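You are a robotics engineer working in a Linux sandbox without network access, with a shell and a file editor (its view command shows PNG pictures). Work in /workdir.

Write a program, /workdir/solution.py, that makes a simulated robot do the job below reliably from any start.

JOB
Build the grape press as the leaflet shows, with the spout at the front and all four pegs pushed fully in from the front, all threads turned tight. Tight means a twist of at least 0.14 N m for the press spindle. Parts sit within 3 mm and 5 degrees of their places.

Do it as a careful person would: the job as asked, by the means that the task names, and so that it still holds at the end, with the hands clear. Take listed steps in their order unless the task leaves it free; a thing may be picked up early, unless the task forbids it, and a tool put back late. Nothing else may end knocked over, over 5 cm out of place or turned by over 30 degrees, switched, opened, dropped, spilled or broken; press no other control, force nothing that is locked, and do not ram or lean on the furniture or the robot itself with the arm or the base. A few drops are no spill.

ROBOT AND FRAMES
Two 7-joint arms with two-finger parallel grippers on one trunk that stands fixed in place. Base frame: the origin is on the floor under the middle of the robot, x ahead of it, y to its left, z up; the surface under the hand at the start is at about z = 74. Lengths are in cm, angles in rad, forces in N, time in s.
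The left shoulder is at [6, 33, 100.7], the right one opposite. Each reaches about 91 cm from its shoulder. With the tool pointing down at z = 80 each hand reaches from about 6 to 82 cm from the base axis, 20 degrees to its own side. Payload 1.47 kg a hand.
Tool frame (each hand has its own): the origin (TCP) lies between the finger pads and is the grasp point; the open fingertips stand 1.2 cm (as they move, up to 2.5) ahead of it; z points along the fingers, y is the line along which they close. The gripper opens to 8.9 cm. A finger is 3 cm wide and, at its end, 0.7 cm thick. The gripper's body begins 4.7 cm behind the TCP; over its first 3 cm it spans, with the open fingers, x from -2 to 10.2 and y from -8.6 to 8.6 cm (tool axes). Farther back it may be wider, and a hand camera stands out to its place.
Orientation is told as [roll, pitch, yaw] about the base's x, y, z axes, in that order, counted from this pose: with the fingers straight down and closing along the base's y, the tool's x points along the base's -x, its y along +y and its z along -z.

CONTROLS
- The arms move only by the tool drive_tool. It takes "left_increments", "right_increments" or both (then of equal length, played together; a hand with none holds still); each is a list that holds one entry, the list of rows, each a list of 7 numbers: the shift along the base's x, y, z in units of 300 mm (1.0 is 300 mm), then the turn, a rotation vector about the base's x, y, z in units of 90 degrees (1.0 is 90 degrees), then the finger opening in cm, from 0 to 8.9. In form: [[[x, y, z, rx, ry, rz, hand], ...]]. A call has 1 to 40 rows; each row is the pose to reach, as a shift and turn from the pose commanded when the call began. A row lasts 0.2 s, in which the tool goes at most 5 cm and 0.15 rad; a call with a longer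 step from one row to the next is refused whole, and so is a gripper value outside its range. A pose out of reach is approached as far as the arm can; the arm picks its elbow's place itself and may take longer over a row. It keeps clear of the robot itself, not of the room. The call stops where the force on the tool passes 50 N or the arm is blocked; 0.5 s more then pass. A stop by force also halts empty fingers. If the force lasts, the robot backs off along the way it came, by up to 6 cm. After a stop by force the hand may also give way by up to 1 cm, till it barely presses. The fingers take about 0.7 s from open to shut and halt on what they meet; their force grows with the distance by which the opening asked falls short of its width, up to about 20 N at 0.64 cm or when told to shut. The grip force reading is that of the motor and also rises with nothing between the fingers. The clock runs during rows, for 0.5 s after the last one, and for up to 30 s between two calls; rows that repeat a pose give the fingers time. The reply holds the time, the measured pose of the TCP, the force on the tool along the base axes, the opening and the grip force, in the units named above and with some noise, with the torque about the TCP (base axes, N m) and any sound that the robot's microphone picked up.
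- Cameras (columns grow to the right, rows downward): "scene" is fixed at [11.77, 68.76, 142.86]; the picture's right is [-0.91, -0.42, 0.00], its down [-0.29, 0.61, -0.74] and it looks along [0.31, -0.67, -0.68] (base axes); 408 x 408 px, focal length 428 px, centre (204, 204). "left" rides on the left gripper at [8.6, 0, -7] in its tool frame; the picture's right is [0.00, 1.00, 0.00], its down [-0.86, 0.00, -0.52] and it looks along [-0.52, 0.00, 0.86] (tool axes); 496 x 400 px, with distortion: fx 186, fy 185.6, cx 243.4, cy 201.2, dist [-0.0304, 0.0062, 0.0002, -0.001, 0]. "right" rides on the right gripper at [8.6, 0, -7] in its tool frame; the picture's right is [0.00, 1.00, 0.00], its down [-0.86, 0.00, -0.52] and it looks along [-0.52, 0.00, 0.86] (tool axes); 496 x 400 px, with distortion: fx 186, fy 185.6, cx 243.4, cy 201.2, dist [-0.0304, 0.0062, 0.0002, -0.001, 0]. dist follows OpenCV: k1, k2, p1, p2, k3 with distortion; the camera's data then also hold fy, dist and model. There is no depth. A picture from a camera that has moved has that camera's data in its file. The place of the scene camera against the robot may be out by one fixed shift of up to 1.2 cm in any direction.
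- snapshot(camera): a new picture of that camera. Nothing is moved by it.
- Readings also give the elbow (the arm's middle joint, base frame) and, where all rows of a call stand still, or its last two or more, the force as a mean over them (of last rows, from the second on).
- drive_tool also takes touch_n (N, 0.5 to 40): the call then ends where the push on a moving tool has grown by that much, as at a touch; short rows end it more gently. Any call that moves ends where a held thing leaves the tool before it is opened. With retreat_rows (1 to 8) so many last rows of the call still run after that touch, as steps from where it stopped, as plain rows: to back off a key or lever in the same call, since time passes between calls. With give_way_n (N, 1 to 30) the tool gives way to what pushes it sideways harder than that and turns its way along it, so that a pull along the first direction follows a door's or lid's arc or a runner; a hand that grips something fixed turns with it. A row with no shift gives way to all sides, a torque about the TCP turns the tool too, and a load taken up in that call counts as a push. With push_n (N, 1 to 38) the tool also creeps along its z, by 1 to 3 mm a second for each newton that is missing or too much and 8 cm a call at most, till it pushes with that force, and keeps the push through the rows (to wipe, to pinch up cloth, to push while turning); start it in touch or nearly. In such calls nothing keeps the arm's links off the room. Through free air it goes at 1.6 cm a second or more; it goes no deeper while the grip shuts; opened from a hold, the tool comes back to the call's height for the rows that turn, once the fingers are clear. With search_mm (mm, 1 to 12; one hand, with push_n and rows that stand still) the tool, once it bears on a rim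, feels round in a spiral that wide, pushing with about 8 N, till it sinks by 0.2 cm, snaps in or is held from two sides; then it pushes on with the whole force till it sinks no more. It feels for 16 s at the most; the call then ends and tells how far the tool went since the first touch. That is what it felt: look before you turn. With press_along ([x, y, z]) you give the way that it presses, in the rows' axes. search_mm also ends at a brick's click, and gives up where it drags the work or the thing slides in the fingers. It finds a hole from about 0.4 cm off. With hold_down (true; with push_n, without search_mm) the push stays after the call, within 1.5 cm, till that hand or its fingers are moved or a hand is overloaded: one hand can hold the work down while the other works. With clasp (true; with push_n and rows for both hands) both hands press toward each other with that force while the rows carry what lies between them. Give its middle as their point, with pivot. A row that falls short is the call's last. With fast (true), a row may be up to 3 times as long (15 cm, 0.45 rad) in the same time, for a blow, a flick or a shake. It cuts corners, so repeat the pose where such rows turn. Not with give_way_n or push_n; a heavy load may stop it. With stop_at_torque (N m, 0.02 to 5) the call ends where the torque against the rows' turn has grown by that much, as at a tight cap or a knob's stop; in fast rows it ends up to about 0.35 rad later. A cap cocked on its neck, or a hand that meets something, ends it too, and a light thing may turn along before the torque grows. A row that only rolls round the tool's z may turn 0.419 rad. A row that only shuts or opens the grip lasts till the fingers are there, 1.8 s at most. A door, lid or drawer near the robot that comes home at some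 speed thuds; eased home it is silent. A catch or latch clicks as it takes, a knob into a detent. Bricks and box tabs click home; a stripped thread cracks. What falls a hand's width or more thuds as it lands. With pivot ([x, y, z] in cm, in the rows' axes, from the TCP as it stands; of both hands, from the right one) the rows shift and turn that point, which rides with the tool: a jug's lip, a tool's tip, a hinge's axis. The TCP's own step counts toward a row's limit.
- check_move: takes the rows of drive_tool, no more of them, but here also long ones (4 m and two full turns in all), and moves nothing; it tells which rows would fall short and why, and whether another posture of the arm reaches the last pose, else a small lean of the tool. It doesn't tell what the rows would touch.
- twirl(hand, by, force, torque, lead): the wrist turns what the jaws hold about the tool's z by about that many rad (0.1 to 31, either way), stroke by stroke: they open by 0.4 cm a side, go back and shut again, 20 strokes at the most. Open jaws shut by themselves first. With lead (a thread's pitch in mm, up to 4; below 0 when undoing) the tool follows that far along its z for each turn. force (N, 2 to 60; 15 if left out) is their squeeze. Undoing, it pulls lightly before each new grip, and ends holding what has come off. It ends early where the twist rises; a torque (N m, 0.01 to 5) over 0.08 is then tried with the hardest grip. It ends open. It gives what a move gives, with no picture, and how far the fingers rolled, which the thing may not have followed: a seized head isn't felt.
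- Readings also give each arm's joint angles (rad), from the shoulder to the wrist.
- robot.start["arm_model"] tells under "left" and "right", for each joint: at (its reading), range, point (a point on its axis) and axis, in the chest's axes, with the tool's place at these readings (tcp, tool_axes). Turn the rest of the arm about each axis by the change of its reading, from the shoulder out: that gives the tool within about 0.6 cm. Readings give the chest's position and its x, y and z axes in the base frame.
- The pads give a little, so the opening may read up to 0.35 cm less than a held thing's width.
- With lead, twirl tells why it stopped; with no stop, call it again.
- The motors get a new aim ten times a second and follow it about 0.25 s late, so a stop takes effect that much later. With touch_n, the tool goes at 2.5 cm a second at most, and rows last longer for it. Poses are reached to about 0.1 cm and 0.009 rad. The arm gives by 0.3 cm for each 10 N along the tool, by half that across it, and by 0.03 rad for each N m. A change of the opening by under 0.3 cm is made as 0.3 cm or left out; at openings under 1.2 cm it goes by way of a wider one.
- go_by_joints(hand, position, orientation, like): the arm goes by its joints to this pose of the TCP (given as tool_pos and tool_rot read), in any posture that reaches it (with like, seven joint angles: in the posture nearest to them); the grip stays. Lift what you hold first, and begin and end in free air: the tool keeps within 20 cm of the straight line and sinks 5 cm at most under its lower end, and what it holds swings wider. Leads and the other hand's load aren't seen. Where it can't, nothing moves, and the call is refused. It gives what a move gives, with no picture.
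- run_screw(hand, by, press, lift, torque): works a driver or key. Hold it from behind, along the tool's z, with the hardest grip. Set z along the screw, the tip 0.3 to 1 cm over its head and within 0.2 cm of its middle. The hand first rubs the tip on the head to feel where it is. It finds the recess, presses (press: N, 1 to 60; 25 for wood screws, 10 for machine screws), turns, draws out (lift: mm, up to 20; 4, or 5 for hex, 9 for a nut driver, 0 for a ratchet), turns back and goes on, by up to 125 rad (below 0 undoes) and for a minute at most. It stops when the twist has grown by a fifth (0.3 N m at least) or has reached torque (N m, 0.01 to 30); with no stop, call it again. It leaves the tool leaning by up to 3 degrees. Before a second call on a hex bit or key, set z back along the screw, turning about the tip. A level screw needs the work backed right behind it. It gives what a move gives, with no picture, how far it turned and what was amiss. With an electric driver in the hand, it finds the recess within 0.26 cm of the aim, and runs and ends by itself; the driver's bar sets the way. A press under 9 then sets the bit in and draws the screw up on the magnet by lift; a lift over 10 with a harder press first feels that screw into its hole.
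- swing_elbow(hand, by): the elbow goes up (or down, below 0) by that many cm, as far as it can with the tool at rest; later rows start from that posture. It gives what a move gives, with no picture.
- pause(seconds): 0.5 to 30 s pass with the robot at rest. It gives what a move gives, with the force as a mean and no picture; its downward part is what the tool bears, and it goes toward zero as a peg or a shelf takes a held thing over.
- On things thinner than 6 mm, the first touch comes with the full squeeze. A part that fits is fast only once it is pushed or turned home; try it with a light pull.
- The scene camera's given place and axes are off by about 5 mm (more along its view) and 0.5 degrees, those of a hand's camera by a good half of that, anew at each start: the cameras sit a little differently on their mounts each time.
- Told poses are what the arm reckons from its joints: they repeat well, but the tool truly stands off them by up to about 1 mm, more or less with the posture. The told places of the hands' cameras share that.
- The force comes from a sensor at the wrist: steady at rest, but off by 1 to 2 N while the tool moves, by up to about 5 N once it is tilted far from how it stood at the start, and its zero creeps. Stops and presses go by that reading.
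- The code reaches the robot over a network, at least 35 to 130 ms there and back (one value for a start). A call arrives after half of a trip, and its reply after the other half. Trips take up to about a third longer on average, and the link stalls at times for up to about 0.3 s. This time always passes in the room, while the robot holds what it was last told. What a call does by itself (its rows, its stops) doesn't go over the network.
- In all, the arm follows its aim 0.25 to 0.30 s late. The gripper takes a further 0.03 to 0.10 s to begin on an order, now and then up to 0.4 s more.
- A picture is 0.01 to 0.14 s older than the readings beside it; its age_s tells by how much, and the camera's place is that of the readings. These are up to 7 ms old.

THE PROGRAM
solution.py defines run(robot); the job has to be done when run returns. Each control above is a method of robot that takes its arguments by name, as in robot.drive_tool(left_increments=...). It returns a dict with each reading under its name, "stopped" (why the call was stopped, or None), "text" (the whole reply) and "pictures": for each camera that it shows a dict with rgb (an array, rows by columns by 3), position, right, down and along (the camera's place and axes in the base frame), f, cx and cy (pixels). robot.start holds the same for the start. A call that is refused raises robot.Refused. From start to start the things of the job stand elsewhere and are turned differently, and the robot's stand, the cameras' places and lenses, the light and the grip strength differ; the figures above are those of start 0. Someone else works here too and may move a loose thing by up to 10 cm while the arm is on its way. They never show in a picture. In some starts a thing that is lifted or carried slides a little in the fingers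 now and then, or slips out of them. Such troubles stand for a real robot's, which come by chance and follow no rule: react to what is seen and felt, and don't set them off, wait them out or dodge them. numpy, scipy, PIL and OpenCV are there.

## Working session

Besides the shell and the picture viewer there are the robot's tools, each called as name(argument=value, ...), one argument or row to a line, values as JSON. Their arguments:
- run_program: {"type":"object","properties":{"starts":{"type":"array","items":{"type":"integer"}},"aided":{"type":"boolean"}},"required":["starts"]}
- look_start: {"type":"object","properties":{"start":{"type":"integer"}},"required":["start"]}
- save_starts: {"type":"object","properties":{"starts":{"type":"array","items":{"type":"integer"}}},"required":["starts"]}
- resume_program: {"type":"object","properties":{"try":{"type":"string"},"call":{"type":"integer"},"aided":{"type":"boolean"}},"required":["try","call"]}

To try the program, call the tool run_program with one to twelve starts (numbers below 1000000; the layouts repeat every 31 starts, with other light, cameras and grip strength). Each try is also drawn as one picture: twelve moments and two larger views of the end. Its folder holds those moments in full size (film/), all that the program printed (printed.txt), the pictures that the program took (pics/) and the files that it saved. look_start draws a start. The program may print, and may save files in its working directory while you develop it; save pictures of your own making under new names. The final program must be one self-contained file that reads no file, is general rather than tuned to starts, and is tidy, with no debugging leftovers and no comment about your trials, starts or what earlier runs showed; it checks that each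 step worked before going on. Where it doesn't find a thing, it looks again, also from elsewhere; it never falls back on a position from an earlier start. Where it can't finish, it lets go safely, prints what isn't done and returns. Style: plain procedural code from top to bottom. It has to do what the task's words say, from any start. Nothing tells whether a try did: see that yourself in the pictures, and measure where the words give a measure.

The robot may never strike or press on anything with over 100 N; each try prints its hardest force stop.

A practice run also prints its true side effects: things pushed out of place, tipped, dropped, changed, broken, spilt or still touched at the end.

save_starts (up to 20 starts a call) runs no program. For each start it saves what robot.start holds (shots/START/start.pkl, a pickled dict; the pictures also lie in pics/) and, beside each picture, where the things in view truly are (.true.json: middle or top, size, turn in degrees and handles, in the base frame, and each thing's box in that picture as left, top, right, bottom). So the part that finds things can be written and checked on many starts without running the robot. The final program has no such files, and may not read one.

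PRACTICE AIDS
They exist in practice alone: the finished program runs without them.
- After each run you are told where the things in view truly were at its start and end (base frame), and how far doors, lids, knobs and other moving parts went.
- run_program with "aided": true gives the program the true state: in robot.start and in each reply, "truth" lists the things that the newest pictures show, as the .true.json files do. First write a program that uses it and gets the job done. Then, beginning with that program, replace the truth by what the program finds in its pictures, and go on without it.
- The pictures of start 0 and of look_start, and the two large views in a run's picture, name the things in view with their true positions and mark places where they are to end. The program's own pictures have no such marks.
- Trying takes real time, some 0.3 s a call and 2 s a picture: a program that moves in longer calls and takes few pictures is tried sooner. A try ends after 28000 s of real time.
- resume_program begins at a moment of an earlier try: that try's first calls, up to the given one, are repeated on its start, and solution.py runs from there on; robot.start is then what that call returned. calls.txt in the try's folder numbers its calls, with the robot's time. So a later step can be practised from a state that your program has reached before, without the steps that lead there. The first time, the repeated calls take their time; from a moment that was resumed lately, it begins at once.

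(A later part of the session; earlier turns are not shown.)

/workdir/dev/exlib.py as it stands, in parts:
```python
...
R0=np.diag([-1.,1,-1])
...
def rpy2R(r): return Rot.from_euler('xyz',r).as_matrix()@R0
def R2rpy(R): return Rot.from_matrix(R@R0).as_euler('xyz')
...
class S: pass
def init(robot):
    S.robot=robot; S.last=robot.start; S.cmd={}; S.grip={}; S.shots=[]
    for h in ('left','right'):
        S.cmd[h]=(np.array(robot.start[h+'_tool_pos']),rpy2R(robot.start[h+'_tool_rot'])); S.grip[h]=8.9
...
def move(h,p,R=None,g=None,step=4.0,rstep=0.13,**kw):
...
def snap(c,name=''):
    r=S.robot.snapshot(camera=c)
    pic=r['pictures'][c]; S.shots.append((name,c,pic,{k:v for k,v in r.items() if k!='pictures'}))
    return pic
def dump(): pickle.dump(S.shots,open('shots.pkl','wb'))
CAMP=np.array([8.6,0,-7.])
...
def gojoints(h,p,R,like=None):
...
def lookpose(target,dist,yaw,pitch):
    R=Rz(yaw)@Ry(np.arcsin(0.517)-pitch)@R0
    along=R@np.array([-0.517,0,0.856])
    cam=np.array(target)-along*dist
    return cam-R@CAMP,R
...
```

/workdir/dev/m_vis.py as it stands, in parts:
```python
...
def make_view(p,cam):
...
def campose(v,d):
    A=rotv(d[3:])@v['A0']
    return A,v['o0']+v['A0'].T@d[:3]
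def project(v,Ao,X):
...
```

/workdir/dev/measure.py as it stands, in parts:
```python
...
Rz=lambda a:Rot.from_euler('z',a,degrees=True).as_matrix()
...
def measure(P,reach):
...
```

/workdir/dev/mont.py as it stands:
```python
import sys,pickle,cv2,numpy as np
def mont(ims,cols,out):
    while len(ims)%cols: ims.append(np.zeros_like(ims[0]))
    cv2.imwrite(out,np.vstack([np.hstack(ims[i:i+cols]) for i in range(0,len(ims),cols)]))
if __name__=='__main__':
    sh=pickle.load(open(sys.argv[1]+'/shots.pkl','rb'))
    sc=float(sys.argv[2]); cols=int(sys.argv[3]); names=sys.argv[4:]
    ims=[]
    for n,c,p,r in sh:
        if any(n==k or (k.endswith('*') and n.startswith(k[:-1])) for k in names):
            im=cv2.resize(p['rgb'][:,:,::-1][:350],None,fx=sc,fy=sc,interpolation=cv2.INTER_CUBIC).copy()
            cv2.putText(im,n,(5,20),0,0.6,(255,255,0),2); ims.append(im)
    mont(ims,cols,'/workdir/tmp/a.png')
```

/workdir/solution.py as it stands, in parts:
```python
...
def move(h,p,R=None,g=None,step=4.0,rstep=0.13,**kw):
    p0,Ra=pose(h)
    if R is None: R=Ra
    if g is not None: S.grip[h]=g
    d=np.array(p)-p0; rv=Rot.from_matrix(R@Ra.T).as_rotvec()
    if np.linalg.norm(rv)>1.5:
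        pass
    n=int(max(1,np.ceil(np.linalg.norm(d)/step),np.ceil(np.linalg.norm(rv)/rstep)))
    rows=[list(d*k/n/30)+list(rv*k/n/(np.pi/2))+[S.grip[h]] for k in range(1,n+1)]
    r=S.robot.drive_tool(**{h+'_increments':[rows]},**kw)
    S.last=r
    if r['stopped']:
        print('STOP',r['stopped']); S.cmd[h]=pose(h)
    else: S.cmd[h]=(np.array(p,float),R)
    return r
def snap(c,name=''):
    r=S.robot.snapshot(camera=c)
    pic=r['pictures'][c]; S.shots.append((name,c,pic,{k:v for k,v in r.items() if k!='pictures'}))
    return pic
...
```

View /workdir/tmp/a.png

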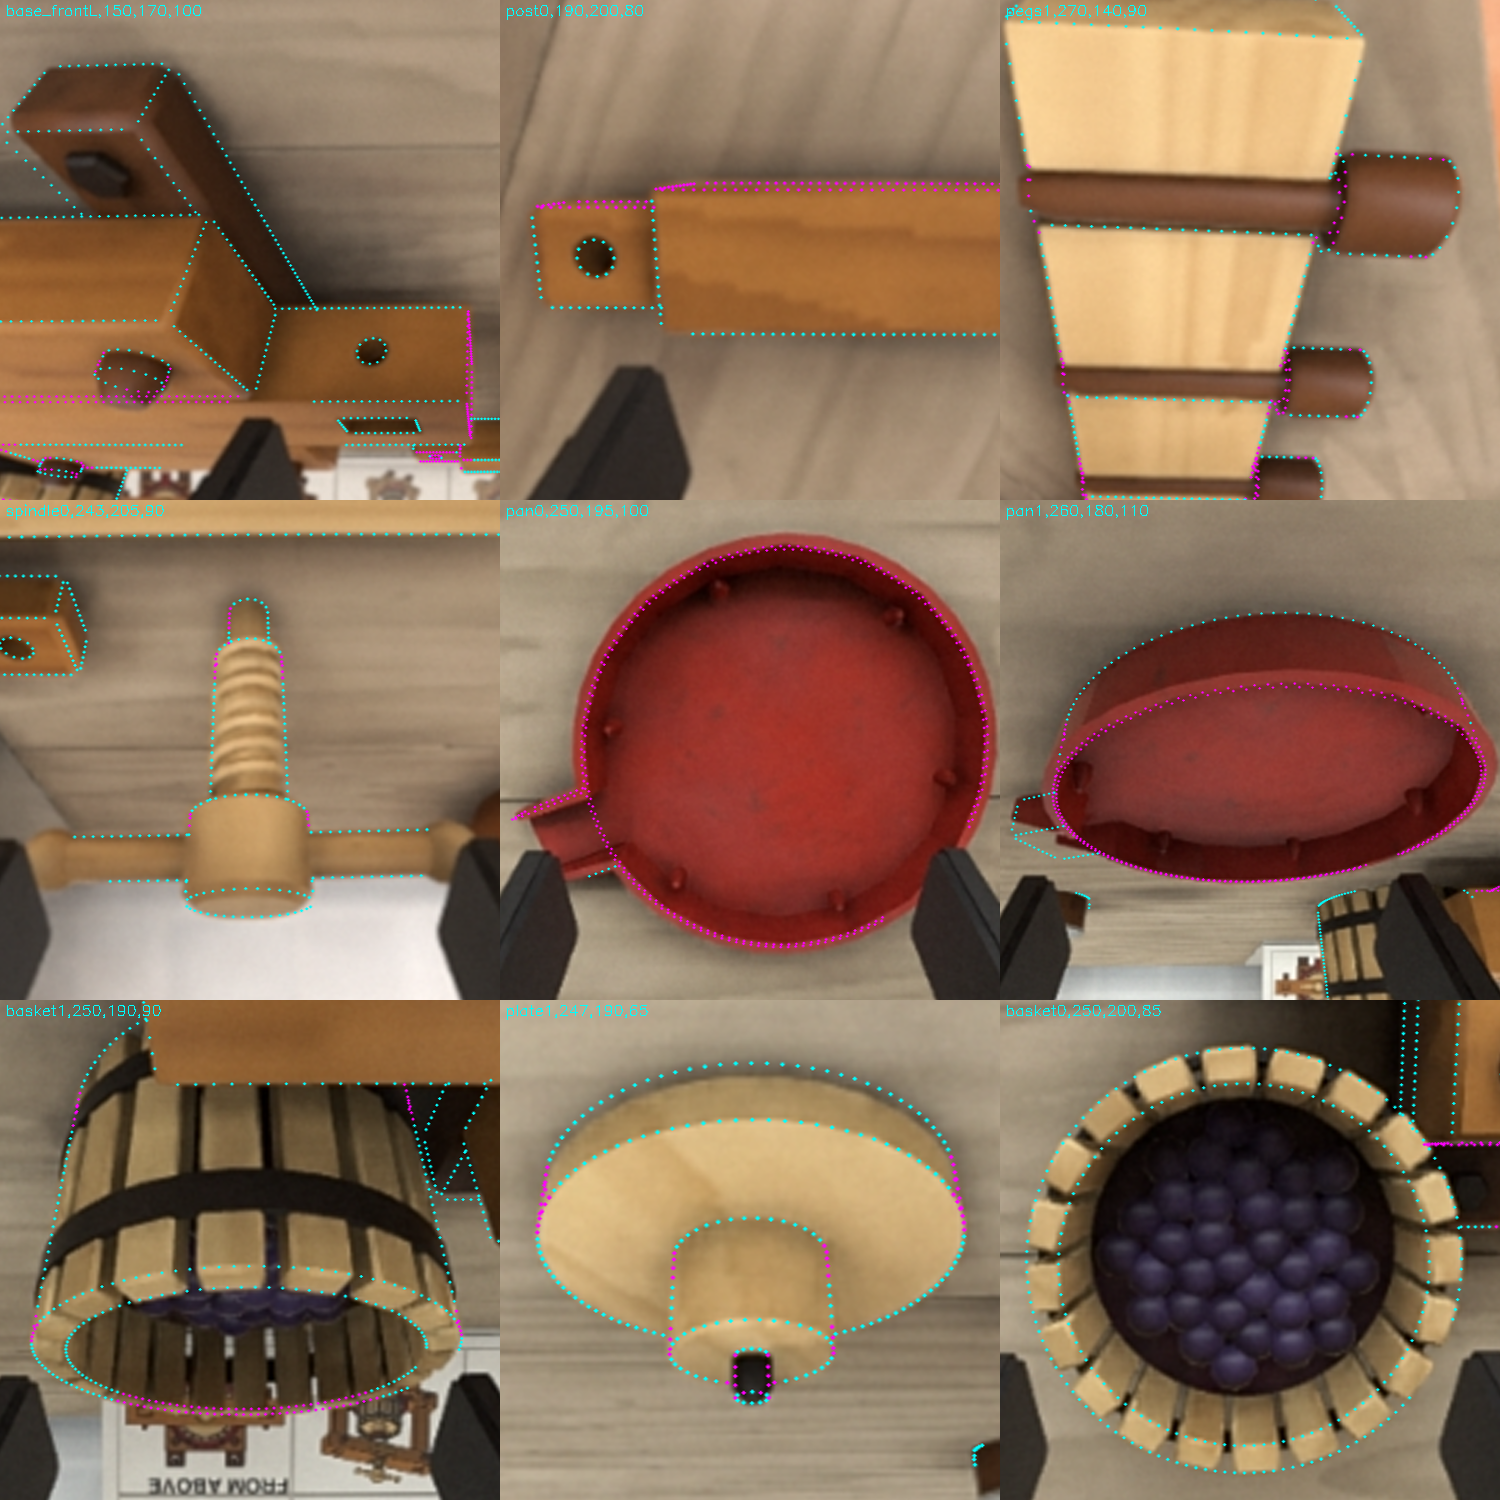

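```bash
cd /workdir
cat dev/exlib.py > solution.py; cat >> solution.py <<'EOF'
def run(robot):
    init(robot)
    # right hand vertical, left camera looks at it horizontally
    P=np.array([45.,-12,100])
    move('left',[35,35,108])
    gojoints('right',P,Rz(-90*D)@R0); move('right',P,Rz(-90*D)@R0)
    print(S.last['text'])
    p,R=lookpose(P+[0,0,8],30,90*D,88*D)
    p,R=lookpose(P+[0,0,6],30,-90*D,88*D)
    R=R@np.eye(3)
    # camera above version: roll the tool by 180 about the view axis
    al=R@np.array([-0.517,0,0.856]); cam=p+R@CAMP
    R=Rot.from_rotvec(al*np.pi).as_matrix()@R; p=cam-R@CAMP
    print(p,R2rpy(R))
    gojoints('left',p,R); move('left',p,R); print(S.last['text'])
    for yaw in(-90,-180):
        move('right',P,Rz(yaw*D)@R0)
        for g in (8.9,4.0,0.0):
            move('right',P,g=g); move('right',P,g=g); 
            snap('left','g%d_%d'%(-yaw,g)); print(S.last['right_grip_width'],S.last['right_grip_force'],S.last['right_joint angles'])
            if yaw==-90: snap('right','own%d'%g)
    for g in (1,2,3,5,6,7,8):
        move('right',P,g=g); move('right',P,g=g); snap('right','own%d'%g)
    dump()
EOF
```

```text
(no output)
```

run_program(
  starts=[0],
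  aided=true,
)

```text
start 0: the program ran to its end; ended at 41 s after 49 calls; force stops 0; side effects: none; picture: runs/006_start0/film.png
truly, at the start (base frame, cm): must pan middle [41.7, -36.9, 75.0], turned 21.0 degrees; grape basket middle [60.1, -24.4, 77.7], turned -32.0 degrees; pressing plate middle [39.0, -60.3, 76.1], turned -150.0 degrees; thrust block middle [57.7, -48.0, 75.2], turned -55.0 degrees; press beam middle [48.2, 27.5, 75.9], turned 86.0 degrees; press post middle [31.5, 31.2, 75.6], turned -67.0 degrees; walnut peg middle [37.4, 18.7, 76.5], turned -122.0 degrees; walnut peg middle [32.5, 10.9, 76.5], turned -122.0 degrees; press post middle [68.4, 6.6, 75.6], turned 179.0 degrees; walnut peg middle [35.0, 14.8, 76.5], turned -122.0 degrees; walnut peg middle [30.1, 7.0, 76.5], turned -122.0 degrees; press spindle middle [69.6, 21.4, 78.8], turned 92.0 degrees; peg holder middle [34.6, 12.4, 75.3], turned -122.0 degrees; post holder middle [59.5, 17.0, 75.9], turned -90.0 degrees
truly, at the end (base frame, cm): must pan middle [41.7, -36.9, 75.0], turned 21.0 degrees; grape basket middle [60.1, -24.4, 77.7], turned -32.0 degrees; pressing plate middle [39.0, -60.3, 76.1], turned -150.0 degrees; thrust block middle [57.7, -48.0, 75.2], turned -55.0 degrees; press beam middle [48.2, 27.5, 75.9], turned 86.0 degrees; press post middle [31.5, 31.2, 75.6], turned -67.0 degrees; walnut peg middle [37.4, 18.7, 76.5], turned -122.0 degrees; walnut peg middle [32.5, 10.9, 76.5], turned -122.0 degrees; press post middle [68.4, 6.6, 75.6], turned 179.0 degrees; walnut peg middle [35.0, 14.8, 76.5], turned -122.0 degrees; walnut peg middle [30.1, 7.0, 76.5], turned -122.0 degrees; press spindle middle [69.6, 21.4, 78.8],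 turned 92.0 degrees; peg holder middle [34.6, 12.4, 75.3], turned -122.0 degrees; post holder middle [59.5, 17.0, 75.9], turned -90.0 degrees; press leaflet middle [84.9, -11.4, 87.3], turned -92.0 degrees
t: 5.3
left_tool_pos: [34.99, 35.04, 107.92]
left_tool_rot: [-0.002, 0.0, 0.0]
left_wrist_force: [-0.1, 0.3, 0.0]
left_torque: [-0.04, -0.01, -0.01]
left_grip_width: 8.88
left_grip_force: 0.0
left_joint angles: [0.504, -0.709, -0.384, 2.272, -0.244, 1.539, -2.927]
left_elbow: [-6.51, 42.2, 126.11]
right_tool_pos: [44.96, -12.06, 100.01]
right_tool_rot: [0.005, -0.004, -1.571]
right_wrist_force: [0.0, 0.4, -0.2]
right_torque: [-0.07, 0.0, 0.0]
right_grip_width: 8.88
right_grip_force: 0.0
right_joint angles: [0.283, -0.115, 0.204, 2.07, 0.019, 1.182, -1.094]
right_elbow: [7.4, -31.51, 130.4]
right joints allow a turn about the tool's z of: [4.189, -1.92]
chest position: [0.0, 0.01, 100.7]
chest axes: [[1.0, 0.0, 0.0], [0.0, 1.0, 0.0], [0.0, 0.0, 1.0]]
[ 45.00014697   7.68102495 102.94258985] [-3.14151203  1.06237552 -1.57072727]
REFUSED it found no way there; nothing moved
t: 9.8
left_tool_pos: [45.02, 7.64, 103.01]
left_tool_rot: [3.136, 1.066, -1.574]
left_wrist_force: [-0.9, 0.0, -0.3]
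left_torque: [0.07, 0.04, 0.1]
left_grip_width: 8.88
left_grip_force: 0.2
left_joint angles: [0.525, 0.433, -0.529, 2.391, 1.918, 2.215, -2.656]
left_elbow: [21.51, 27.11, 125.39]
right_tool_pos: [44.97, -12.06, 100.01]
right_tool_rot: [0.005, -0.004, -1.569]
right_wrist_force: [-0.1, -0.2, -0.3]
right_torque: [0.02, -0.01, 0.0]
right_grip_width: 8.88
right_grip_force: 0.0
right_joint angles: [0.283, -0.115, 0.204, 2.07, 0.019, 1.182, -1.094]
right_elbow: [7.4, -31.51, 130.4]
left joints allow a turn about the tool's z of: [0.349, -5.76]
chest position: [0.0, 0.01, 100.7]
chest axes: [[1.0, 0.0, 0.0], [0.0, 1.0, 0.0], [0.0, 0.0, 1.0]]
8.88 0.2 [0.283, -0.108, 0.202, 2.061, 0.026, 1.194, -1.098]
4.0 0.0 [0.281, -0.105, 0.201, 2.058, 0.026, 1.192, -1.101]
0.0 16.7 [0.281, -0.105, 0.201, 2.058, 0.026, 1.192, -1.101]
8.88 0.0 [0.208, -0.108, 0.272, 2.061, 0.035, 1.19, 0.469]
4.03 0.0 [0.208, -0.113, 0.272, 2.063, 0.035, 1.192, 0.469]
0.0 14.9 [0.208, -0.108, 0.272, 2.061, 0.035, 1.189, 0.469]
```

```bash
cd /workdir; ls runs
```

```text
002_start1
004_start0
005_start0
006_start0
```

```bash
cd /workdir; cat > tmp/g.py <<'EOF'
import sys,pickle; sys.path.insert(0,'dev')
from m_vis import *
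from exlib import rpy2R
sh=pickle.load(open('runs/006_start0/shots.pkl','rb'))
ims=[]
for n,c,p,r in sh:
    if not n.startswith('g'): continue
    v=make_view(p,c);Ao=campose(v,np.zeros(6))
    R=rpy2R(r['right_tool_rot']);t=np.array(r['right_tool_pos'])
    s=16
    a,z=np.meshgrid(np.arange(-15,15,1/s),np.arange(-30,4,1/s))
    X=np.stack([0*a,a,z],-1) if n.startswith('g90') else np.stack([a,0*a,z],-1)
    if n.startswith('g90')==False: pass
    # plane facing the camera
    ax=np.abs(R.T@(Ao[1]-t))[:2].argmax()
    X=np.stack([0*a,a,z],-1) if ax==0 else np.stack([a,0*a,z],-1)
    uv,_=project(v,Ao,X@R.T+t);uv=uv.astype(np.float32)
    im=cv2.remap(v['rgb'][:,:,::-1],uv[...,0],uv[...,1],cv2.INTER_CUBIC)
    im=(255*(im/255.)**0.6).astype(np.uint8)
    for k in range(-15,15):
        for m in range(-30,4):
            cv2.circle(im,((k+15)*s,(m+30)*s),2 if k%5==0 and m%5==0 else 1,(0,0,255) if k%5==0 and m%5==0 else (0,200,0),-1)
    cv2.circle(im,(15*s,30*s),4,(255,0,0),1)
    cv2.putText(im,n+' '+'yx'[ax],(5,15),0,0.5,(255,0,0),1);ims.append(im)
    print(n,(R.T@(Ao[1]-t)).round(1))
cv2.imwrite('tmp/a.png',np.vstack([np.hstack(ims[:3]),np.hstack(ims[3:])]))
EOF
python3 tmp/g.py
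```

```text
Traceback (most recent call last):
  File "/workdir/tmp/g.py", line 9, in <module>
    R=rpy2R(r['right_tool_rot']);t=np.array(r['right_tool_pos'])
            ~^^^^^^^^^^^^^^^^^^
KeyError: 'right_tool_rot'
```

View /workdir/tmp/a.png

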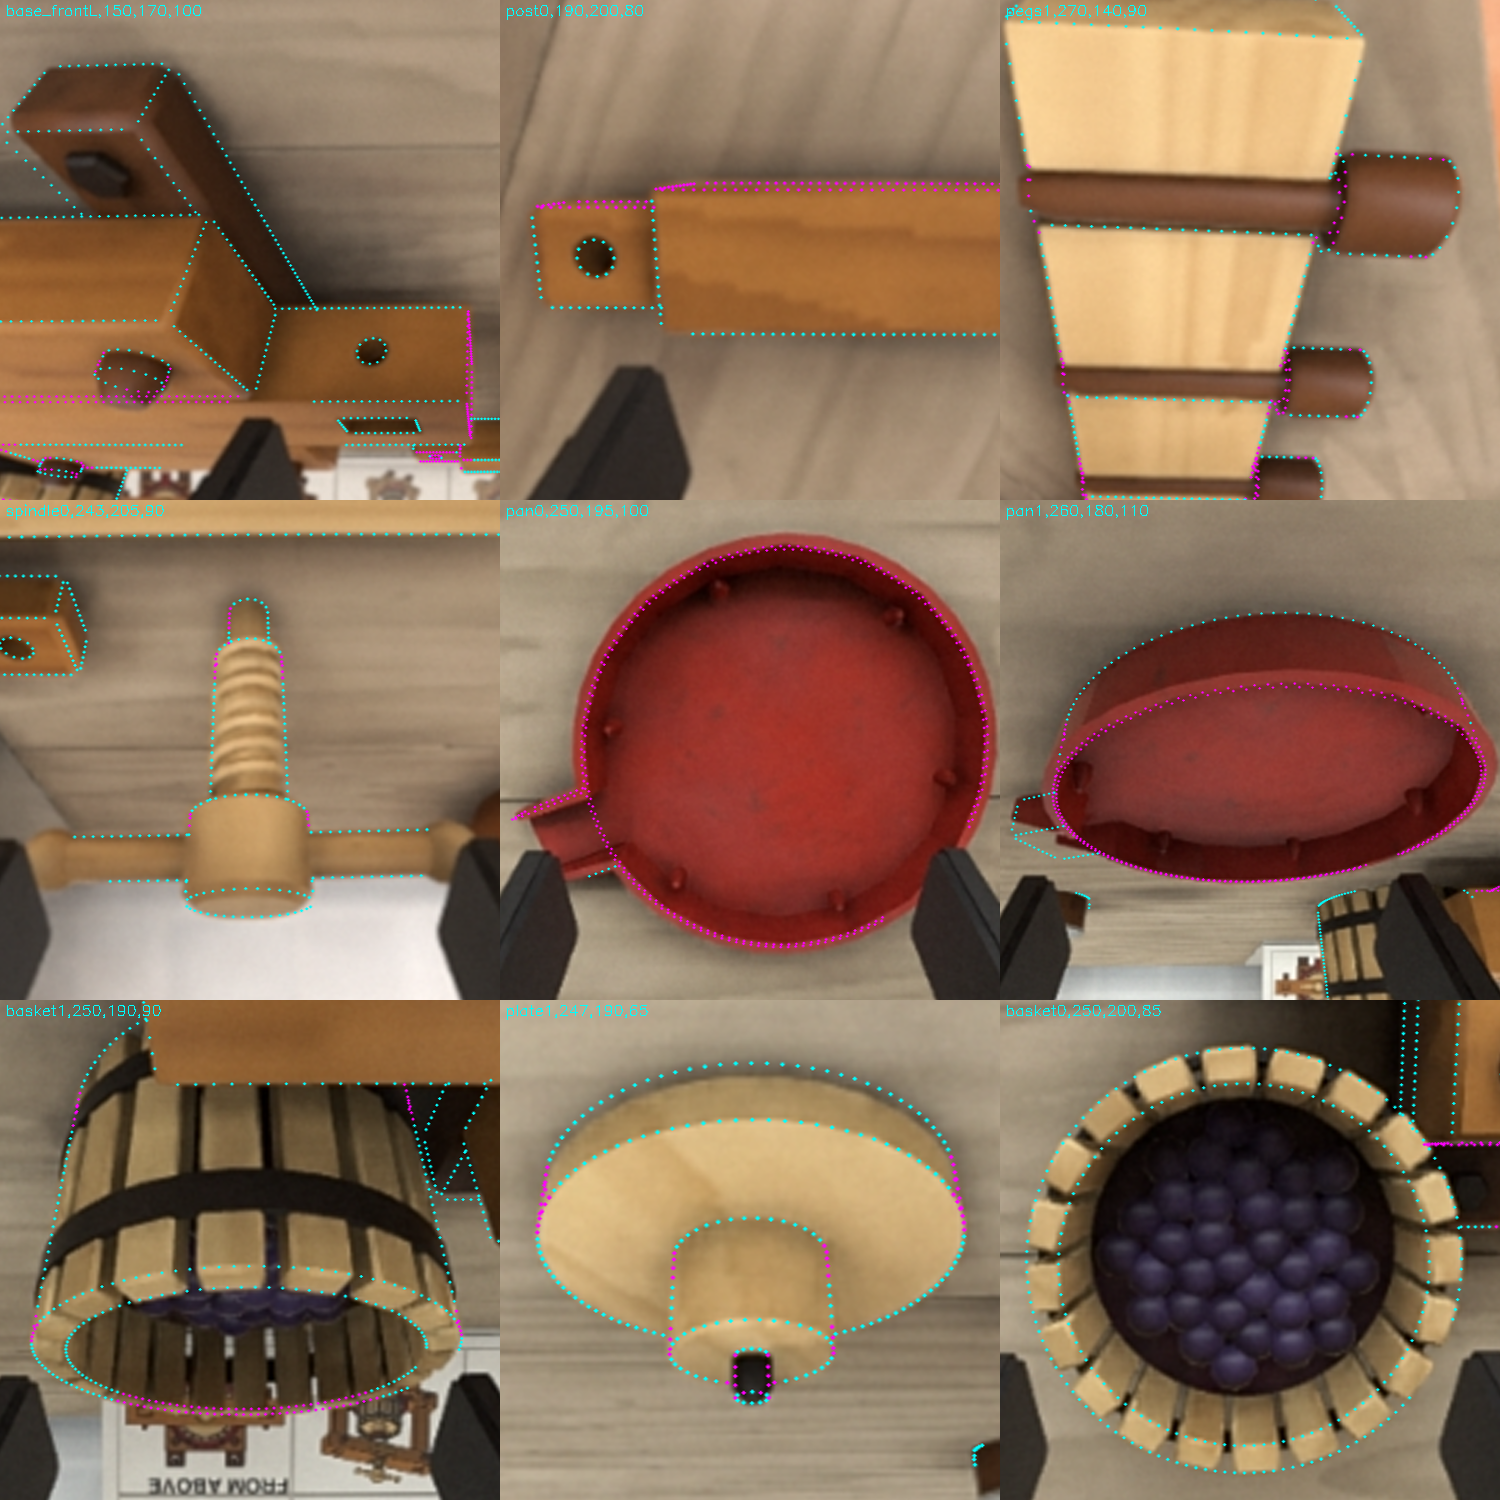

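```bash
cd /workdir; sed -i "s/R=rpy2R(r\['right_tool_rot'\]);t=np.array(r\['right_tool_pos'\])/R=rpy2R([0,0,-np.pi\/2 if n.startswith('g90') else -np.pi]);t=np.array([45.,-12,100])/" tmp/g.py; python3 tmp/g.py
```

```text
g90_8 [30.   0.1 -7.2]
g90_4 [30.   0.1 -7.2]
g90_0 [30.   0.1 -7.2]
g180_8 [  0.1 -30.   -7.2]
g180_4 [  0.1 -30.   -7.2]
g180_0 [  0.1 -30.   -7.2]
```

View /workdir/tmp/a.png

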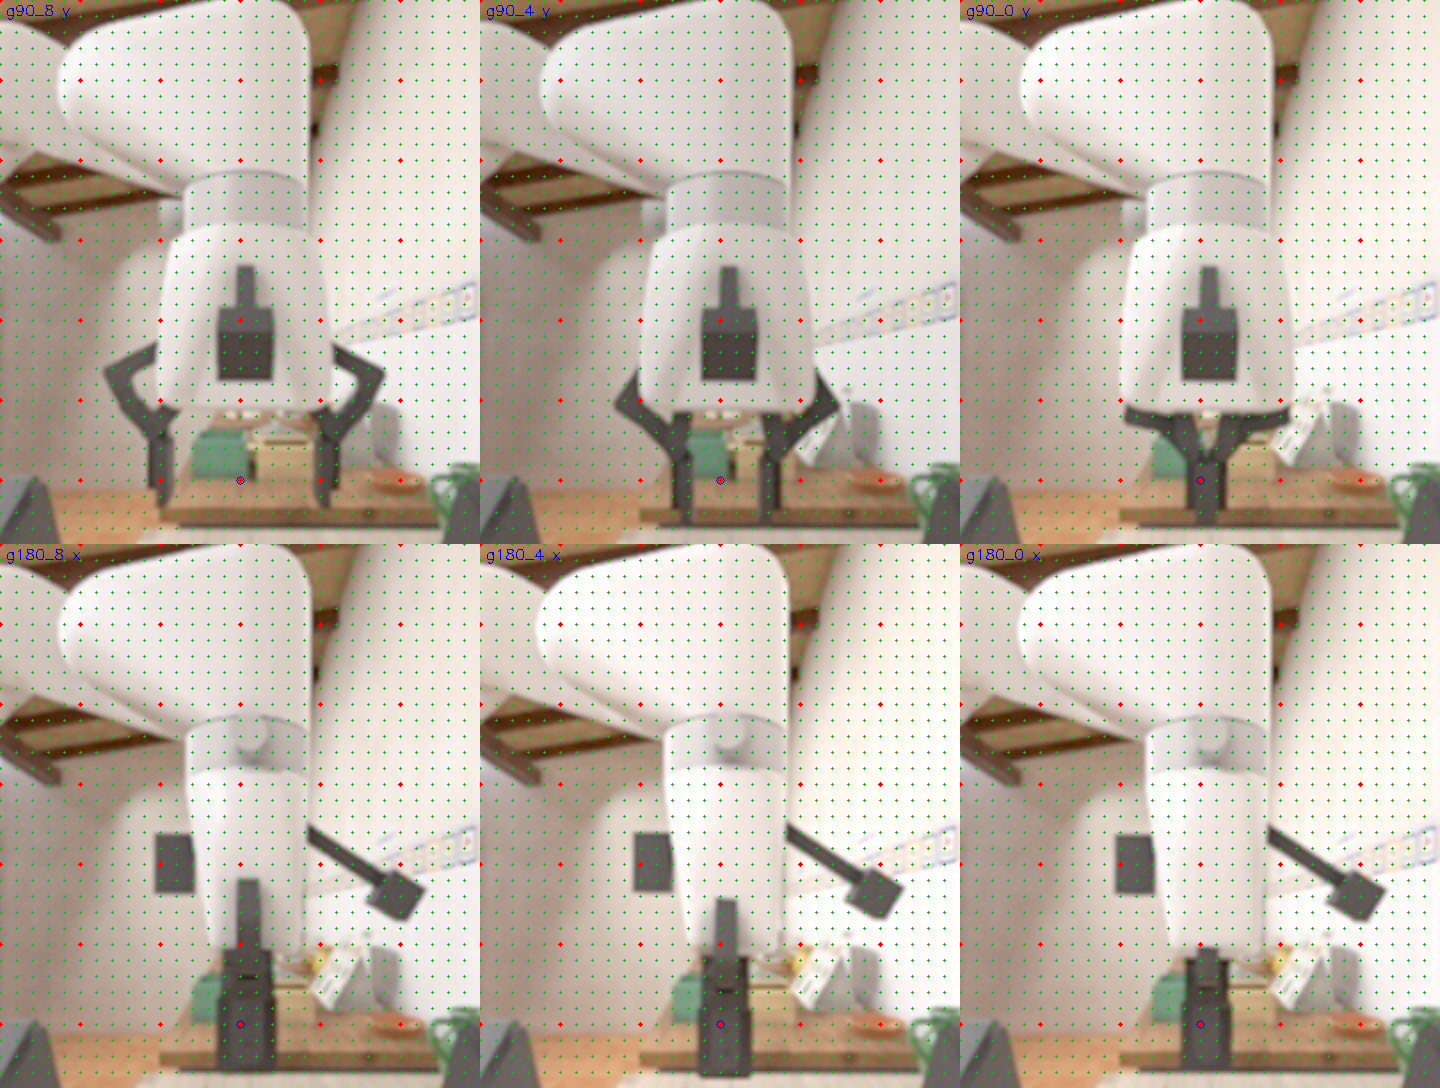

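```bash
cd /workdir
cat > dev/ex2.py <<'EOF'
import numpy as np, pickle, time
from types import SimpleNamespace
from scipy.spatial.transform import Rotation as Rot
W=SimpleNamespace()
D=np.pi/180
DOWN=np.diag([-1.,1,-1])
def rotv(v): return Rot.from_rotvec(v).as_matrix()
def rx(a): return rotv([a,0,0])
def ry(a): return rotv([0,a,0])
def rz(a): return rotv([0,0,a])
def frame(R,t):
    T=np.eye(4);T[:3,:3]=R;T[:3,3]=t;return T
def shift(T,d): return frame(T[:3,:3],T[:3,3]+d)
inv=np.linalg.inv
def tool(h): return frame(Rot.from_euler('xyz',W.last[h+'_tool_rot']).as_matrix()@DOWN,W.last[h+'_tool_pos'])
def fk(h,q):
    arm=W.arm[h];n=len(q)
    R=np.tile(np.eye(3),(n,1,1));t=np.tile(W.chest,(n,1));axes=[];pts=[]
    for i in range(7):
        a,p=arm['axis'][i],arm['point'][i]
        axes.append(R@a);pts.append(R@p+t)
        Ri=rotv((q[:,i]-arm['at'][i])[:,None]*a)
        t=t+np.einsum('nij,nj->ni',R,p-Ri@p);R=R@Ri
    return R@arm['tool_axes'].T,R@arm['tcp']+t,np.stack(axes,1),np.stack(pts,1)
def ik(h,T,q,iters=60,pull=0.15):
    lo,hi=W.arm[h]['range'].T;q=q.copy()
    for it in range(iters):
        R,p,a,c=fk(h,q)
        e=np.hstack([(T[:,:3,3]-p)/30,Rot.from_matrix(T[:,:3,:3]@R.transpose(0,2,1)).as_rotvec()])
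        J=np.concatenate([np.cross(a,p[:,None]-c)/30,a],2).transpose(0,2,1)
        Ji=J.transpose(0,2,1)@inv(J@J.transpose(0,2,1)+0.002*np.eye(6))
        g=np.zeros_like(q);g[:,2]=-q[:,2]*pull*(it<iters-8)
        dq=(Ji@(e-(J@g[...,None])[...,0])[...,None])[...,0]+g
        q+=dq*np.minimum(1,0.5/np.abs(dq).max(1,keepdims=True).clip(1e-9))
        q[:,[0,2,4,6]]=(q[:,[0,2,4,6]]+np.pi)%(2*np.pi)-np.pi
        q[:,[1,3,5]]=np.clip(q[:,[1,3,5]],lo[[1,3,5]],hi[[1,3,5]])
    return q,np.linalg.norm(e,axis=1)
def posture(h,T):
    az=np.arctan2(T[1,3]-W.arm[h]['point'][0][1],T[0,3]-6)*W.arm[h]['axis'][0][2]
    seeds=np.array([[az,0,0,1.9,a,b,c] for a,b in((0,1.2),(0,-0.8),(1.5,0.8),(-1.5,0.8)) for c in(-2,0,2)])
    q,e=ik(h,np.tile(T,(len(seeds),1,1)),seeds)
    lo,hi=W.arm[h]['range'].T
    m=np.minimum(q-lo,hi-q).min(1)
    cost=100*e+np.maximum(0,0.5-m)*10+0.3*np.abs(q[:,4])+np.abs(q[:,2])
    return q[cost.argmin()]
def init(robot):
    W.robot=robot;W.last=robot.start;W.shots=[];W.grip={'left':8.9,'right':8.9}
    W.chest=np.array([0,0,100.7])
    W.arm={h:{k:np.array(v,float) for k,v in a.items()} for h,a in robot.start['arm_model'].items()}
    if 'chest position' in robot.start: print(robot.start['chest position'])
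def rep(h,tag=''):
    r=W.last
    print(f"[{tag}] t{r['t']} p{r[h+'_tool_pos']} r{r[h+'_tool_rot']} F{r[h+'_wrist_force']} M{r[h+'_torque']} w{r[h+'_grip_width']} gf{r[h+'_grip_force']} q{np.round(r[h+'_joint angles'],1).tolist()} stop={r['stopped']}")
    known=('t:','left_','right_','chest','left joints','right joints','truth')
    for l in r['text'].split('\n'):
        if not l.startswith(known): print('    |',l[:300])
def drive(h,rows,tag='',**kw):
    W.last=W.robot.drive_tool(**{h+'_increments':[rows]},**kw);rep(h,tag);return W.last
def move(h,T,g=None,step=4.0,tag='',extra=0,**kw):
    T0=tool(h)
    if g is not None: W.grip[h]=g
    d=T[:3,3]-T0[:3,3];rv=Rot.from_matrix(T[:3,:3]@T0[:3,:3].T).as_rotvec()
    n=int(max(1,np.ceil(np.linalg.norm(d)/step),np.ceil(np.linalg.norm(rv)/0.13)))
    return drive(h,[list(d*min(k/n,1)/30)+list(rv*min(k/n,1)/(np.pi/2))+[W.grip[h]] for k in range(1,n+1+extra)],tag,**kw)
def still(h,n=2,g=None,tag='',**kw):
    if g is not None: W.grip[h]=g
    return drive(h,[[0,0,0,0,0,0,W.grip[h]]]*n,tag,**kw)
def goj(h,T,tag='goj'):
    q=posture(h,T)
    try:
        W.last=W.robot.go_by_joints(hand=h,position=T[:3,3].tolist(),orientation=Rot.from_matrix(T[:3,:3]@DOWN).as_euler('xyz').tolist(),like=q.tolist());rep(h,tag+str(q.round(1).tolist()))
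    except W.robot.Refused as e: print('REFUSED',e,q.round(1)); move(h,T)
def snap(c,name=''):
    r=W.robot.snapshot(camera=c)
    W.shots.append((name,c,r['pictures'][c],{k:v for k,v in W.last.items() if k!='pictures'}))
    pickle.dump(W.shots,open('shots.pkl','wb'))
def truth(name,k=0):
    t=[t for t in W.robot.snapshot(camera='scene')['truth'] if name in t['name']]
    print('   truth',[(x['centre'],x['yaw'],x['tilt'],x['foot_top_z']) for x in t])
def tipz(w): return 2.5-1.3*(w/8.9)**2.2
def TP(p,yaw,tilt=0,roll=0): return frame(rz(yaw*D)@ry(tilt*D)@rx(roll*D)@DOWN,p)
up=lambda T,d:shift(T,np.array([0,0,d]))
EOF
cat dev/ex2.py > solution.py; cat >> solution.py <<'EOF'
def pick(h,G,w,name):
    still(h,1,g=w); goj(h,up(G,15)); move(h,up(G,3)); move(h,G,step=1,tag='at'); snap(h,name+'_at')
    still(h,2,g=0,tag='closed'); move(h,up(tool(h),3),step=1,tag='lift'); still(h,4,tag='weigh'); snap(h,name+'_held'); 
def run(robot):
    init(robot); h='right'
    move('left',TP([30,45,108],0))
    B=np.array([50.0,-12.0,80.])
    pan=frame(rz(111*D),[41.2,-35.7,74]); g=TP([6.4,0,0.6+2.5],90)
    pick(h,pan@g,3.0,'pan'); truth('pan')
    P=frame(np.eye(3),B)@g
    move(h,up(tool(h),10)); move(h,up(P,5)); snap(h,'pan_over'); truth('pan')
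    move(h,up(P,-1),step=0.3,touch_n=3,tag='down'); still(h,3,tag='rest'); still(h,2,g=2.0); move(h,up(tool(h),12)); truth('pan'); snap(h,'pan_set')
    bk=frame(rz(-30*D),[60.1,-24.4,74]); g=TP([4.8,0,7.5-2.0+2.5],-90)
    pick(h,bk@g,3.0,'basket'); truth('basket')
    P=frame(rz(-90*D),B+[0,0,0.4])@g
    move(h,up(tool(h),10)); move(h,up(P,4)); snap(h,'basket_over'); truth('basket')
    move(h,up(P,-1),step=0.3,touch_n=3,tag='down'); still(h,3,tag='rest'); still(h,2,g=2.4); move(h,up(tool(h),12)); truth('basket'); snap(h,'basket_set')
    g=TP([0,0,1.5+2.3],180); 
    pick(h,frame(np.eye(3),[39,-60.3,74])@g,5.0,'plate'); truth('plate')
    P=frame(np.eye(3),B+[0,0,7.5+0.4])@g
    move(h,up(tool(h),16)); move(h,up(P,2)); snap(h,'plate_over')
    move(h,up(P,-5),step=0.3,touch_n=3,tag='down'); still(h,3,tag='rest'); z=tool(h)[2,3]-3.8; still(h,2,g=4.4); move(h,up(tool(h),12)); truth('plate'); snap(h,'plate_set')
    g=TP([0,0,0.6+2.2],180); 
    pick(h,frame(np.eye(3),[57.7,-48,74])@g,6.0,'block'); truth('block')
    P=frame(np.eye(3),[B[0],B[1],z+3.3])@g
    move(h,up(tool(h),18)); move(h,up(P,3)); snap(h,'block_over')
    move(h,up(P,-1),step=0.3,touch_n=3,tag='down'); still(h,3,tag='rest'); still(h,3,push_n=10,tag='push'); still(h,2,g=6); move(h,up(tool(h),12)); truth('block'); snap(h,'block_set')
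    truth('plate'); truth('basket'); truth('pan')
    move(h,TP([35,-50,108],180))
EOF
```

```text
(no output)
```

run_program(
  starts=[0],
  aided=true,
)

```text
start 0: the program ran to its end; ended at 105 s after 84 calls; force stops 0; side effects: none; picture: runs/007_start0/film.png
truly, at the start (base frame, cm): must pan middle [41.7, -36.9, 75.0], turned 21.0 degrees; grape basket middle [60.1, -24.4, 77.7], turned -32.0 degrees; pressing plate middle [39.0, -60.3, 76.1], turned -150.0 degrees; thrust block middle [57.7, -48.0, 75.2], turned -55.0 degrees; press beam middle [48.2, 27.5, 75.9], turned 86.0 degrees; press post middle [31.5, 31.2, 75.6], turned -67.0 degrees; walnut peg middle [37.4, 18.7, 76.5], turned -122.0 degrees; walnut peg middle [32.5, 10.9, 76.5], turned -122.0 degrees; press post middle [68.4, 6.6, 75.6], turned 179.0 degrees; walnut peg middle [35.0, 14.8, 76.5], turned -122.0 degrees; walnut peg middle [30.1, 7.0, 76.5], turned -122.0 degrees; press spindle middle [69.6, 21.4, 78.8], turned 92.0 degrees; peg holder middle [34.6, 12.4, 75.3], turned -122.0 degrees; post holder middle [59.5, 17.0, 75.9], turned -90.0 degrees
truly, at the end (base frame, cm): must pan middle [48.7, -12.0, 81.0], turned -91.0 degrees; grape basket middle [50.1, -12.1, 84.1], turned -92.0 degrees; thrust block middle [50.1, -12.0, 90.2], turned -56.0 degrees; press beam middle [48.2, 27.5, 75.9], turned 86.0 degrees; press post middle [31.5, 31.2, 75.6], turned -67.0 degrees; walnut peg middle [37.4, 18.7, 76.5], turned -122.0 degrees; walnut peg middle [32.5, 10.9, 76.5], turned -122.0 degrees; press post middle [68.4, 6.6, 75.6], turned 179.0 degrees; walnut peg middle [35.0, 14.8, 76.5], turned -122.0 degrees; walnut peg middle [30.1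, 7.0, 76.5], turned -122.0 degrees; press spindle middle [69.6, 21.4, 78.8], turned 92.0 degrees
, 76.69] r[-0.003, 0.0, -3.142] F[-0.1, 0.3, 0.1] M[-0.05, -0.02, 0.01] w5.96 gf0.0 q[-0.3, 0.5, 0.0, 2.0, -0.0, 0.7, -0.3] stop=None
[closed] t84.6 p[57.7, -48.02, 76.72] r[-0.003, 0.002, -3.142] F[0.1, 0.2, 0.3] M[-0.03, 0.0, 0.01] w4.22 gf19.4 q[-0.3, 0.5, 0.0, 2.0, -0.0, 0.7, -0.3] stop=None
[lift] t85.8 p[57.71, -48.0, 79.77] r[0.0, -0.002, -3.142] F[-0.3, -0.2, -0.3] M[0.03, -0.04, 0.02] w4.22 gf20.2 q[-0.3, 0.5, 0.0, 2.0, -0.0, 0.7, -0.3] stop=None
[weigh] t87.2 p[57.69, -47.99, 79.75] r[0.002, -0.002, -3.142] F[0.3, 0.1, -0.5] M[-0.02, 0.03, 0.01] w4.22 gf20.0 q[-0.3, 0.5, 0.0, 2.0, -0.0, 0.7, -0.3] stop=None
   truth [([57.6, -48.0, 78.2], -55.0, 0, [77.0, 79.4])]
[] t89.0 p[57.67, -47.98, 97.7] r[0.002, -0.005, -3.14] F[0.4, 0.6, -0.8] M[-0.09, 0.06, 0.01] w4.22 gf20.4 q[-0.3, 0.2, 0.0, 1.7, -0.0, 1.2, -0.3] stop=None
[] t91.6 p[50.02, -11.99, 94.74] r[0.0, 0.005, 3.14] F[-0.6, 0.1, -0.4] M[-0.02, -0.1, 0.0] w4.22 gf20.3 q[0.1, 0.1, 0.3, 2.0, -0.0, 1.1, 0.5] stop=None
[down] t94.7 p[50.08, -11.99, 91.73] r[0.0, 0.005, 3.141] F[-0.5, 0.1, 0.1] M[-0.03, -0.13, 0.0] w4.22 gf19.6 q[0.1, 0.1, 0.3, 2.1, -0.0, 1.0, 0.5] stop=stopped in row 12 (right hand): the force on the tool changed by as much as was asked; the commanded pose now lies on the row's line, as far along as the tool got
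    | stopped in row 12 (right hand): the force on the tool changed by as much as was asked; the commanded pose now lies on the row's line, as far along as the tool got
[rest] t96.0 p[50.07, -11.99, 91.73] r[0.0, 0.005, 3.141] F[-0.7, 0.1, -0.2] M[-0.02, -0.14, 0.01] w4.22 gf19.8 q[0.1, 0.1, 0.3, 2.1, -0.0, 1.0, 0.5] stop=None
[push] t97.2 p[50.13, -11.96, 91.72] r[0.0, 0.009, 3.142] F[-3.0, -0.9, 9.5] M[-0.11, -0.05, -0.01] w4.22 gf19.7 q[0.1, 0.1, 0.3, 2.1, -0.0, 1.0, 0.5] stop=None
[] t98.8 p[50.12, -11.97, 91.73] r[0.0, 0.011, 3.142] F[-0.7, 0.3, -0.1] M[-0.05, -0.11, 0.0] w5.99 gf0.0 q[0.1, 0.1, 0.3, 2.1, -0.0, 1.0, 0.5] stop=None
[] t100.9 p[50.03, -11.98, 102.97] r[0.003, 0.002, 3.142] F[-0.1, 0.4, -0.1] M[-0.06, -0.03, 0.01] w5.99 gf0.1 q[0.1, 0.0, 0.3, 1.8, -0.0, 1.3, 0.5] stop=None
   truth [([50.1, -12.0, 90.2], -56.0, 0, [89.0, 91.4])]
   truth [([50.1, -12.0, 87.7], -150.0, 0, [85.6, 89.8])]
   truth [([50.1, -12.1, 84.1], -92.0, 0, [80.4, 87.9])]
   truth [([48.7, -12.0, 81.0], -91.0, 0, [80.0, 82.0])]
[] t104.8 p[35.03, -50.02, 108.03] r[-0.002, 0.0, 3.142] F[0.0, 0.7, 0.0] M[-0.11, -0.01, 0.0] w5.99 gf0.1 q[-0.2, -0.5, -0.3, 2.2, -0.1, 1.5, -0.4] stop=None
```

```bash
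cd /workdir; grep -E "^\[(closed|weigh|down|rest)|truth" runs/007_start0/printed.txt | cut -c1-150 | head -28; python3 dev/mont.py runs/007_start0 0.75 4 pan_held basket_held plate_held block_held '*_over' pan_over basket_over plate_over block_over
```

```text
[closed] t12.1 p[38.85, -29.7, 77.08] r[0.007, 0.0, -2.768] F[-0.3, 0.3, 0.5] M[-0.2, -0.09, -0.03] w0.55 gf19.2 q[0.1, -0.0, -0.0, 2.8, -0.0, 0.4, -0
[weigh] t14.7 p[38.89, -29.7, 80.11] r[-0.002, 0.0, -2.768] F[-0.2, 0.0, -2.4] M[0.1, 0.01, 0.01] w0.44 gf18.3 q[0.1, -0.1, -0.0, 2.7, 0.0, 0.5, -0.3]
   truth [([41.6, -36.6, 76.9], 21.0, 8, [74.8, 79.1])]
   truth [([49.0, -11.9, 84.9], -91.0, 8, [82.8, 87.1])]
[down] t23.6 p[56.36, -12.0, 84.22] r[0.016, 0.002, 1.567] F[-0.1, -0.3, 0.0] M[-0.01, 0.18, 0.01] w0.48 gf18.8 q[0.2, 0.4, 0.2, 1.9, -0.1, 0.9, 2.0] 
[rest] t24.8 p[56.4, -12.03, 84.27] r[0.007, 0.002, 1.569] F[-0.3, 0.6, 0.0] M[-0.06, 0.09, -0.04] w0.48 gf18.0 q[0.2, 0.4, 0.2, 1.9, -0.1, 0.9, 2.0] 
   truth [([48.6, -12.0, 81.0], -91.0, 0, [80.0, 82.0])]
[closed] t36.6 p[64.24, -26.82, 82.04] r[-0.002, 0.005, -2.096] F[-1.2, 1.1, -0.3] M[-0.03, 0.01, -0.02] w1.07 gf19.5 q[0.1, 0.6, 0.0, 1.7, -0.0, 0.9,
[weigh] t39.3 p[64.31, -26.83, 85.08] r[0.0, 0.003, -2.095] F[-0.1, 0.3, -4.6] M[-0.16, -0.19, 0.0] w1.07 gf19.9 q[0.1, 0.5, 0.0, 1.7, -0.0, 0.9, -0.9
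   truth [([60.3, -24.5, 80.7], -32.0, 1, [76.8, 84.5])]
   truth [([50.0, -12.2, 88.0], -92.0, 1, [84.2, 91.9])]
[down] t47.1 p[50.12, -16.85, 88.52] r[0.0, -0.002, 3.138] F[-0.5, -0.1, -3.4] M[-0.12, -0.04, 0.02] w1.07 gf19.9 q[0.3, 0.1, 0.0, 2.2, -0.0, 0.9, 0.4
[rest] t48.3 p[50.09, -16.77, 88.56] r[0.0, 0.0, 3.138] F[0.0, -0.6, -3.0] M[-0.07, -0.05, -0.02] w1.07 gf20.0 q[0.3, 0.1, 0.0, 2.2, -0.0, 0.9, 0.4] s
   truth [([50.1, -12.1, 84.1], -92.0, 0, [80.4, 87.9])]
[closed] t60.2 p[38.93, -60.38, 77.82] r[-0.005, -0.003, -3.136] F[-0.2, -0.1, -0.2] M[0.02, -0.03, 0.0] w3.15 gf19.8 q[-0.6, 0.2, -0.1, 2.4, 0.1, 0.5
[weigh] t62.9 p[38.92, -60.36, 80.83] r[-0.005, -0.001, -3.136] F[-0.2, 0.1, -1.1] M[-0.01, -0.02, 0.01] w3.15 gf19.8 q[-0.5, 0.1, -0.2, 2.4, 0.0, 0.6
   truth [([38.9, -60.4, 79.2], -150.0, 0, [77.0, 81.3])]
[down] t72.0 p[50.1, -12.05, 89.41] r[0.002, 0.005, 3.138] F[0.4, 0.3, -0.3] M[-0.04, 0.03, 0.01] w3.15 gf20.3 q[-0.0, 0.2, 0.5, 2.1, -0.1, 0.9, 0.5] 
[rest] t73.2 p[50.03, -12.1, 89.39] r[0.002, 0.005, 3.138] F[0.3, 0.5, -0.2] M[-0.03, 0.02, 0.01] w3.15 gf19.8 q[-0.0, 0.2, 0.5, 2.1, -0.1, 0.9, 0.5] 
   truth [([50.1, -12.1, 87.7], -150.0, 0, [85.6, 89.8])]
[closed] t84.6 p[57.7, -48.02, 76.72] r[-0.003, 0.002, -3.142] F[0.1, 0.2, 0.3] M[-0.03, 0.0, 0.01] w4.22 gf19.4 q[-0.3, 0.5, 0.0, 2.0, -0.0, 0.7, -0.
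[weigh] t87.2 p[57.69, -47.99, 79.75] r[0.002, -0.002, -3.142] F[0.3, 0.1, -0.5] M[-0.02, 0.03, 0.01] w4.22 gf20.0 q[-0.3, 0.5, 0.0, 2.0, -0.0, 0.7, -
   truth [([57.6, -48.0, 78.2], -55.0, 0, [77.0, 79.4])]
[down] t94.7 p[50.08, -11.99, 91.73] r[0.0, 0.005, 3.141] F[-0.5, 0.1, 0.1] M[-0.03, -0.13, 0.0] w4.22 gf19.6 q[0.1, 0.1, 0.3, 2.1, -0.0, 1.0, 0.5] st
[rest] t96.0 p[50.07, -11.99, 91.73] r[0.0, 0.005, 3.141] F[-0.7, 0.1, -0.2] M[-0.02, -0.14, 0.01] w4.22 gf19.8 q[0.1, 0.1, 0.3, 2.1, -0.0, 1.0, 0.5] 
   truth [([50.1, -12.0, 90.2], -56.0, 0, [89.0, 91.4])]
   truth [([50.1, -12.0, 87.7], -150.0, 0, [85.6, 89.8])]
   truth [([50.1, -12.1, 84.1], -92.0, 0, [80.4, 87.9])]
```

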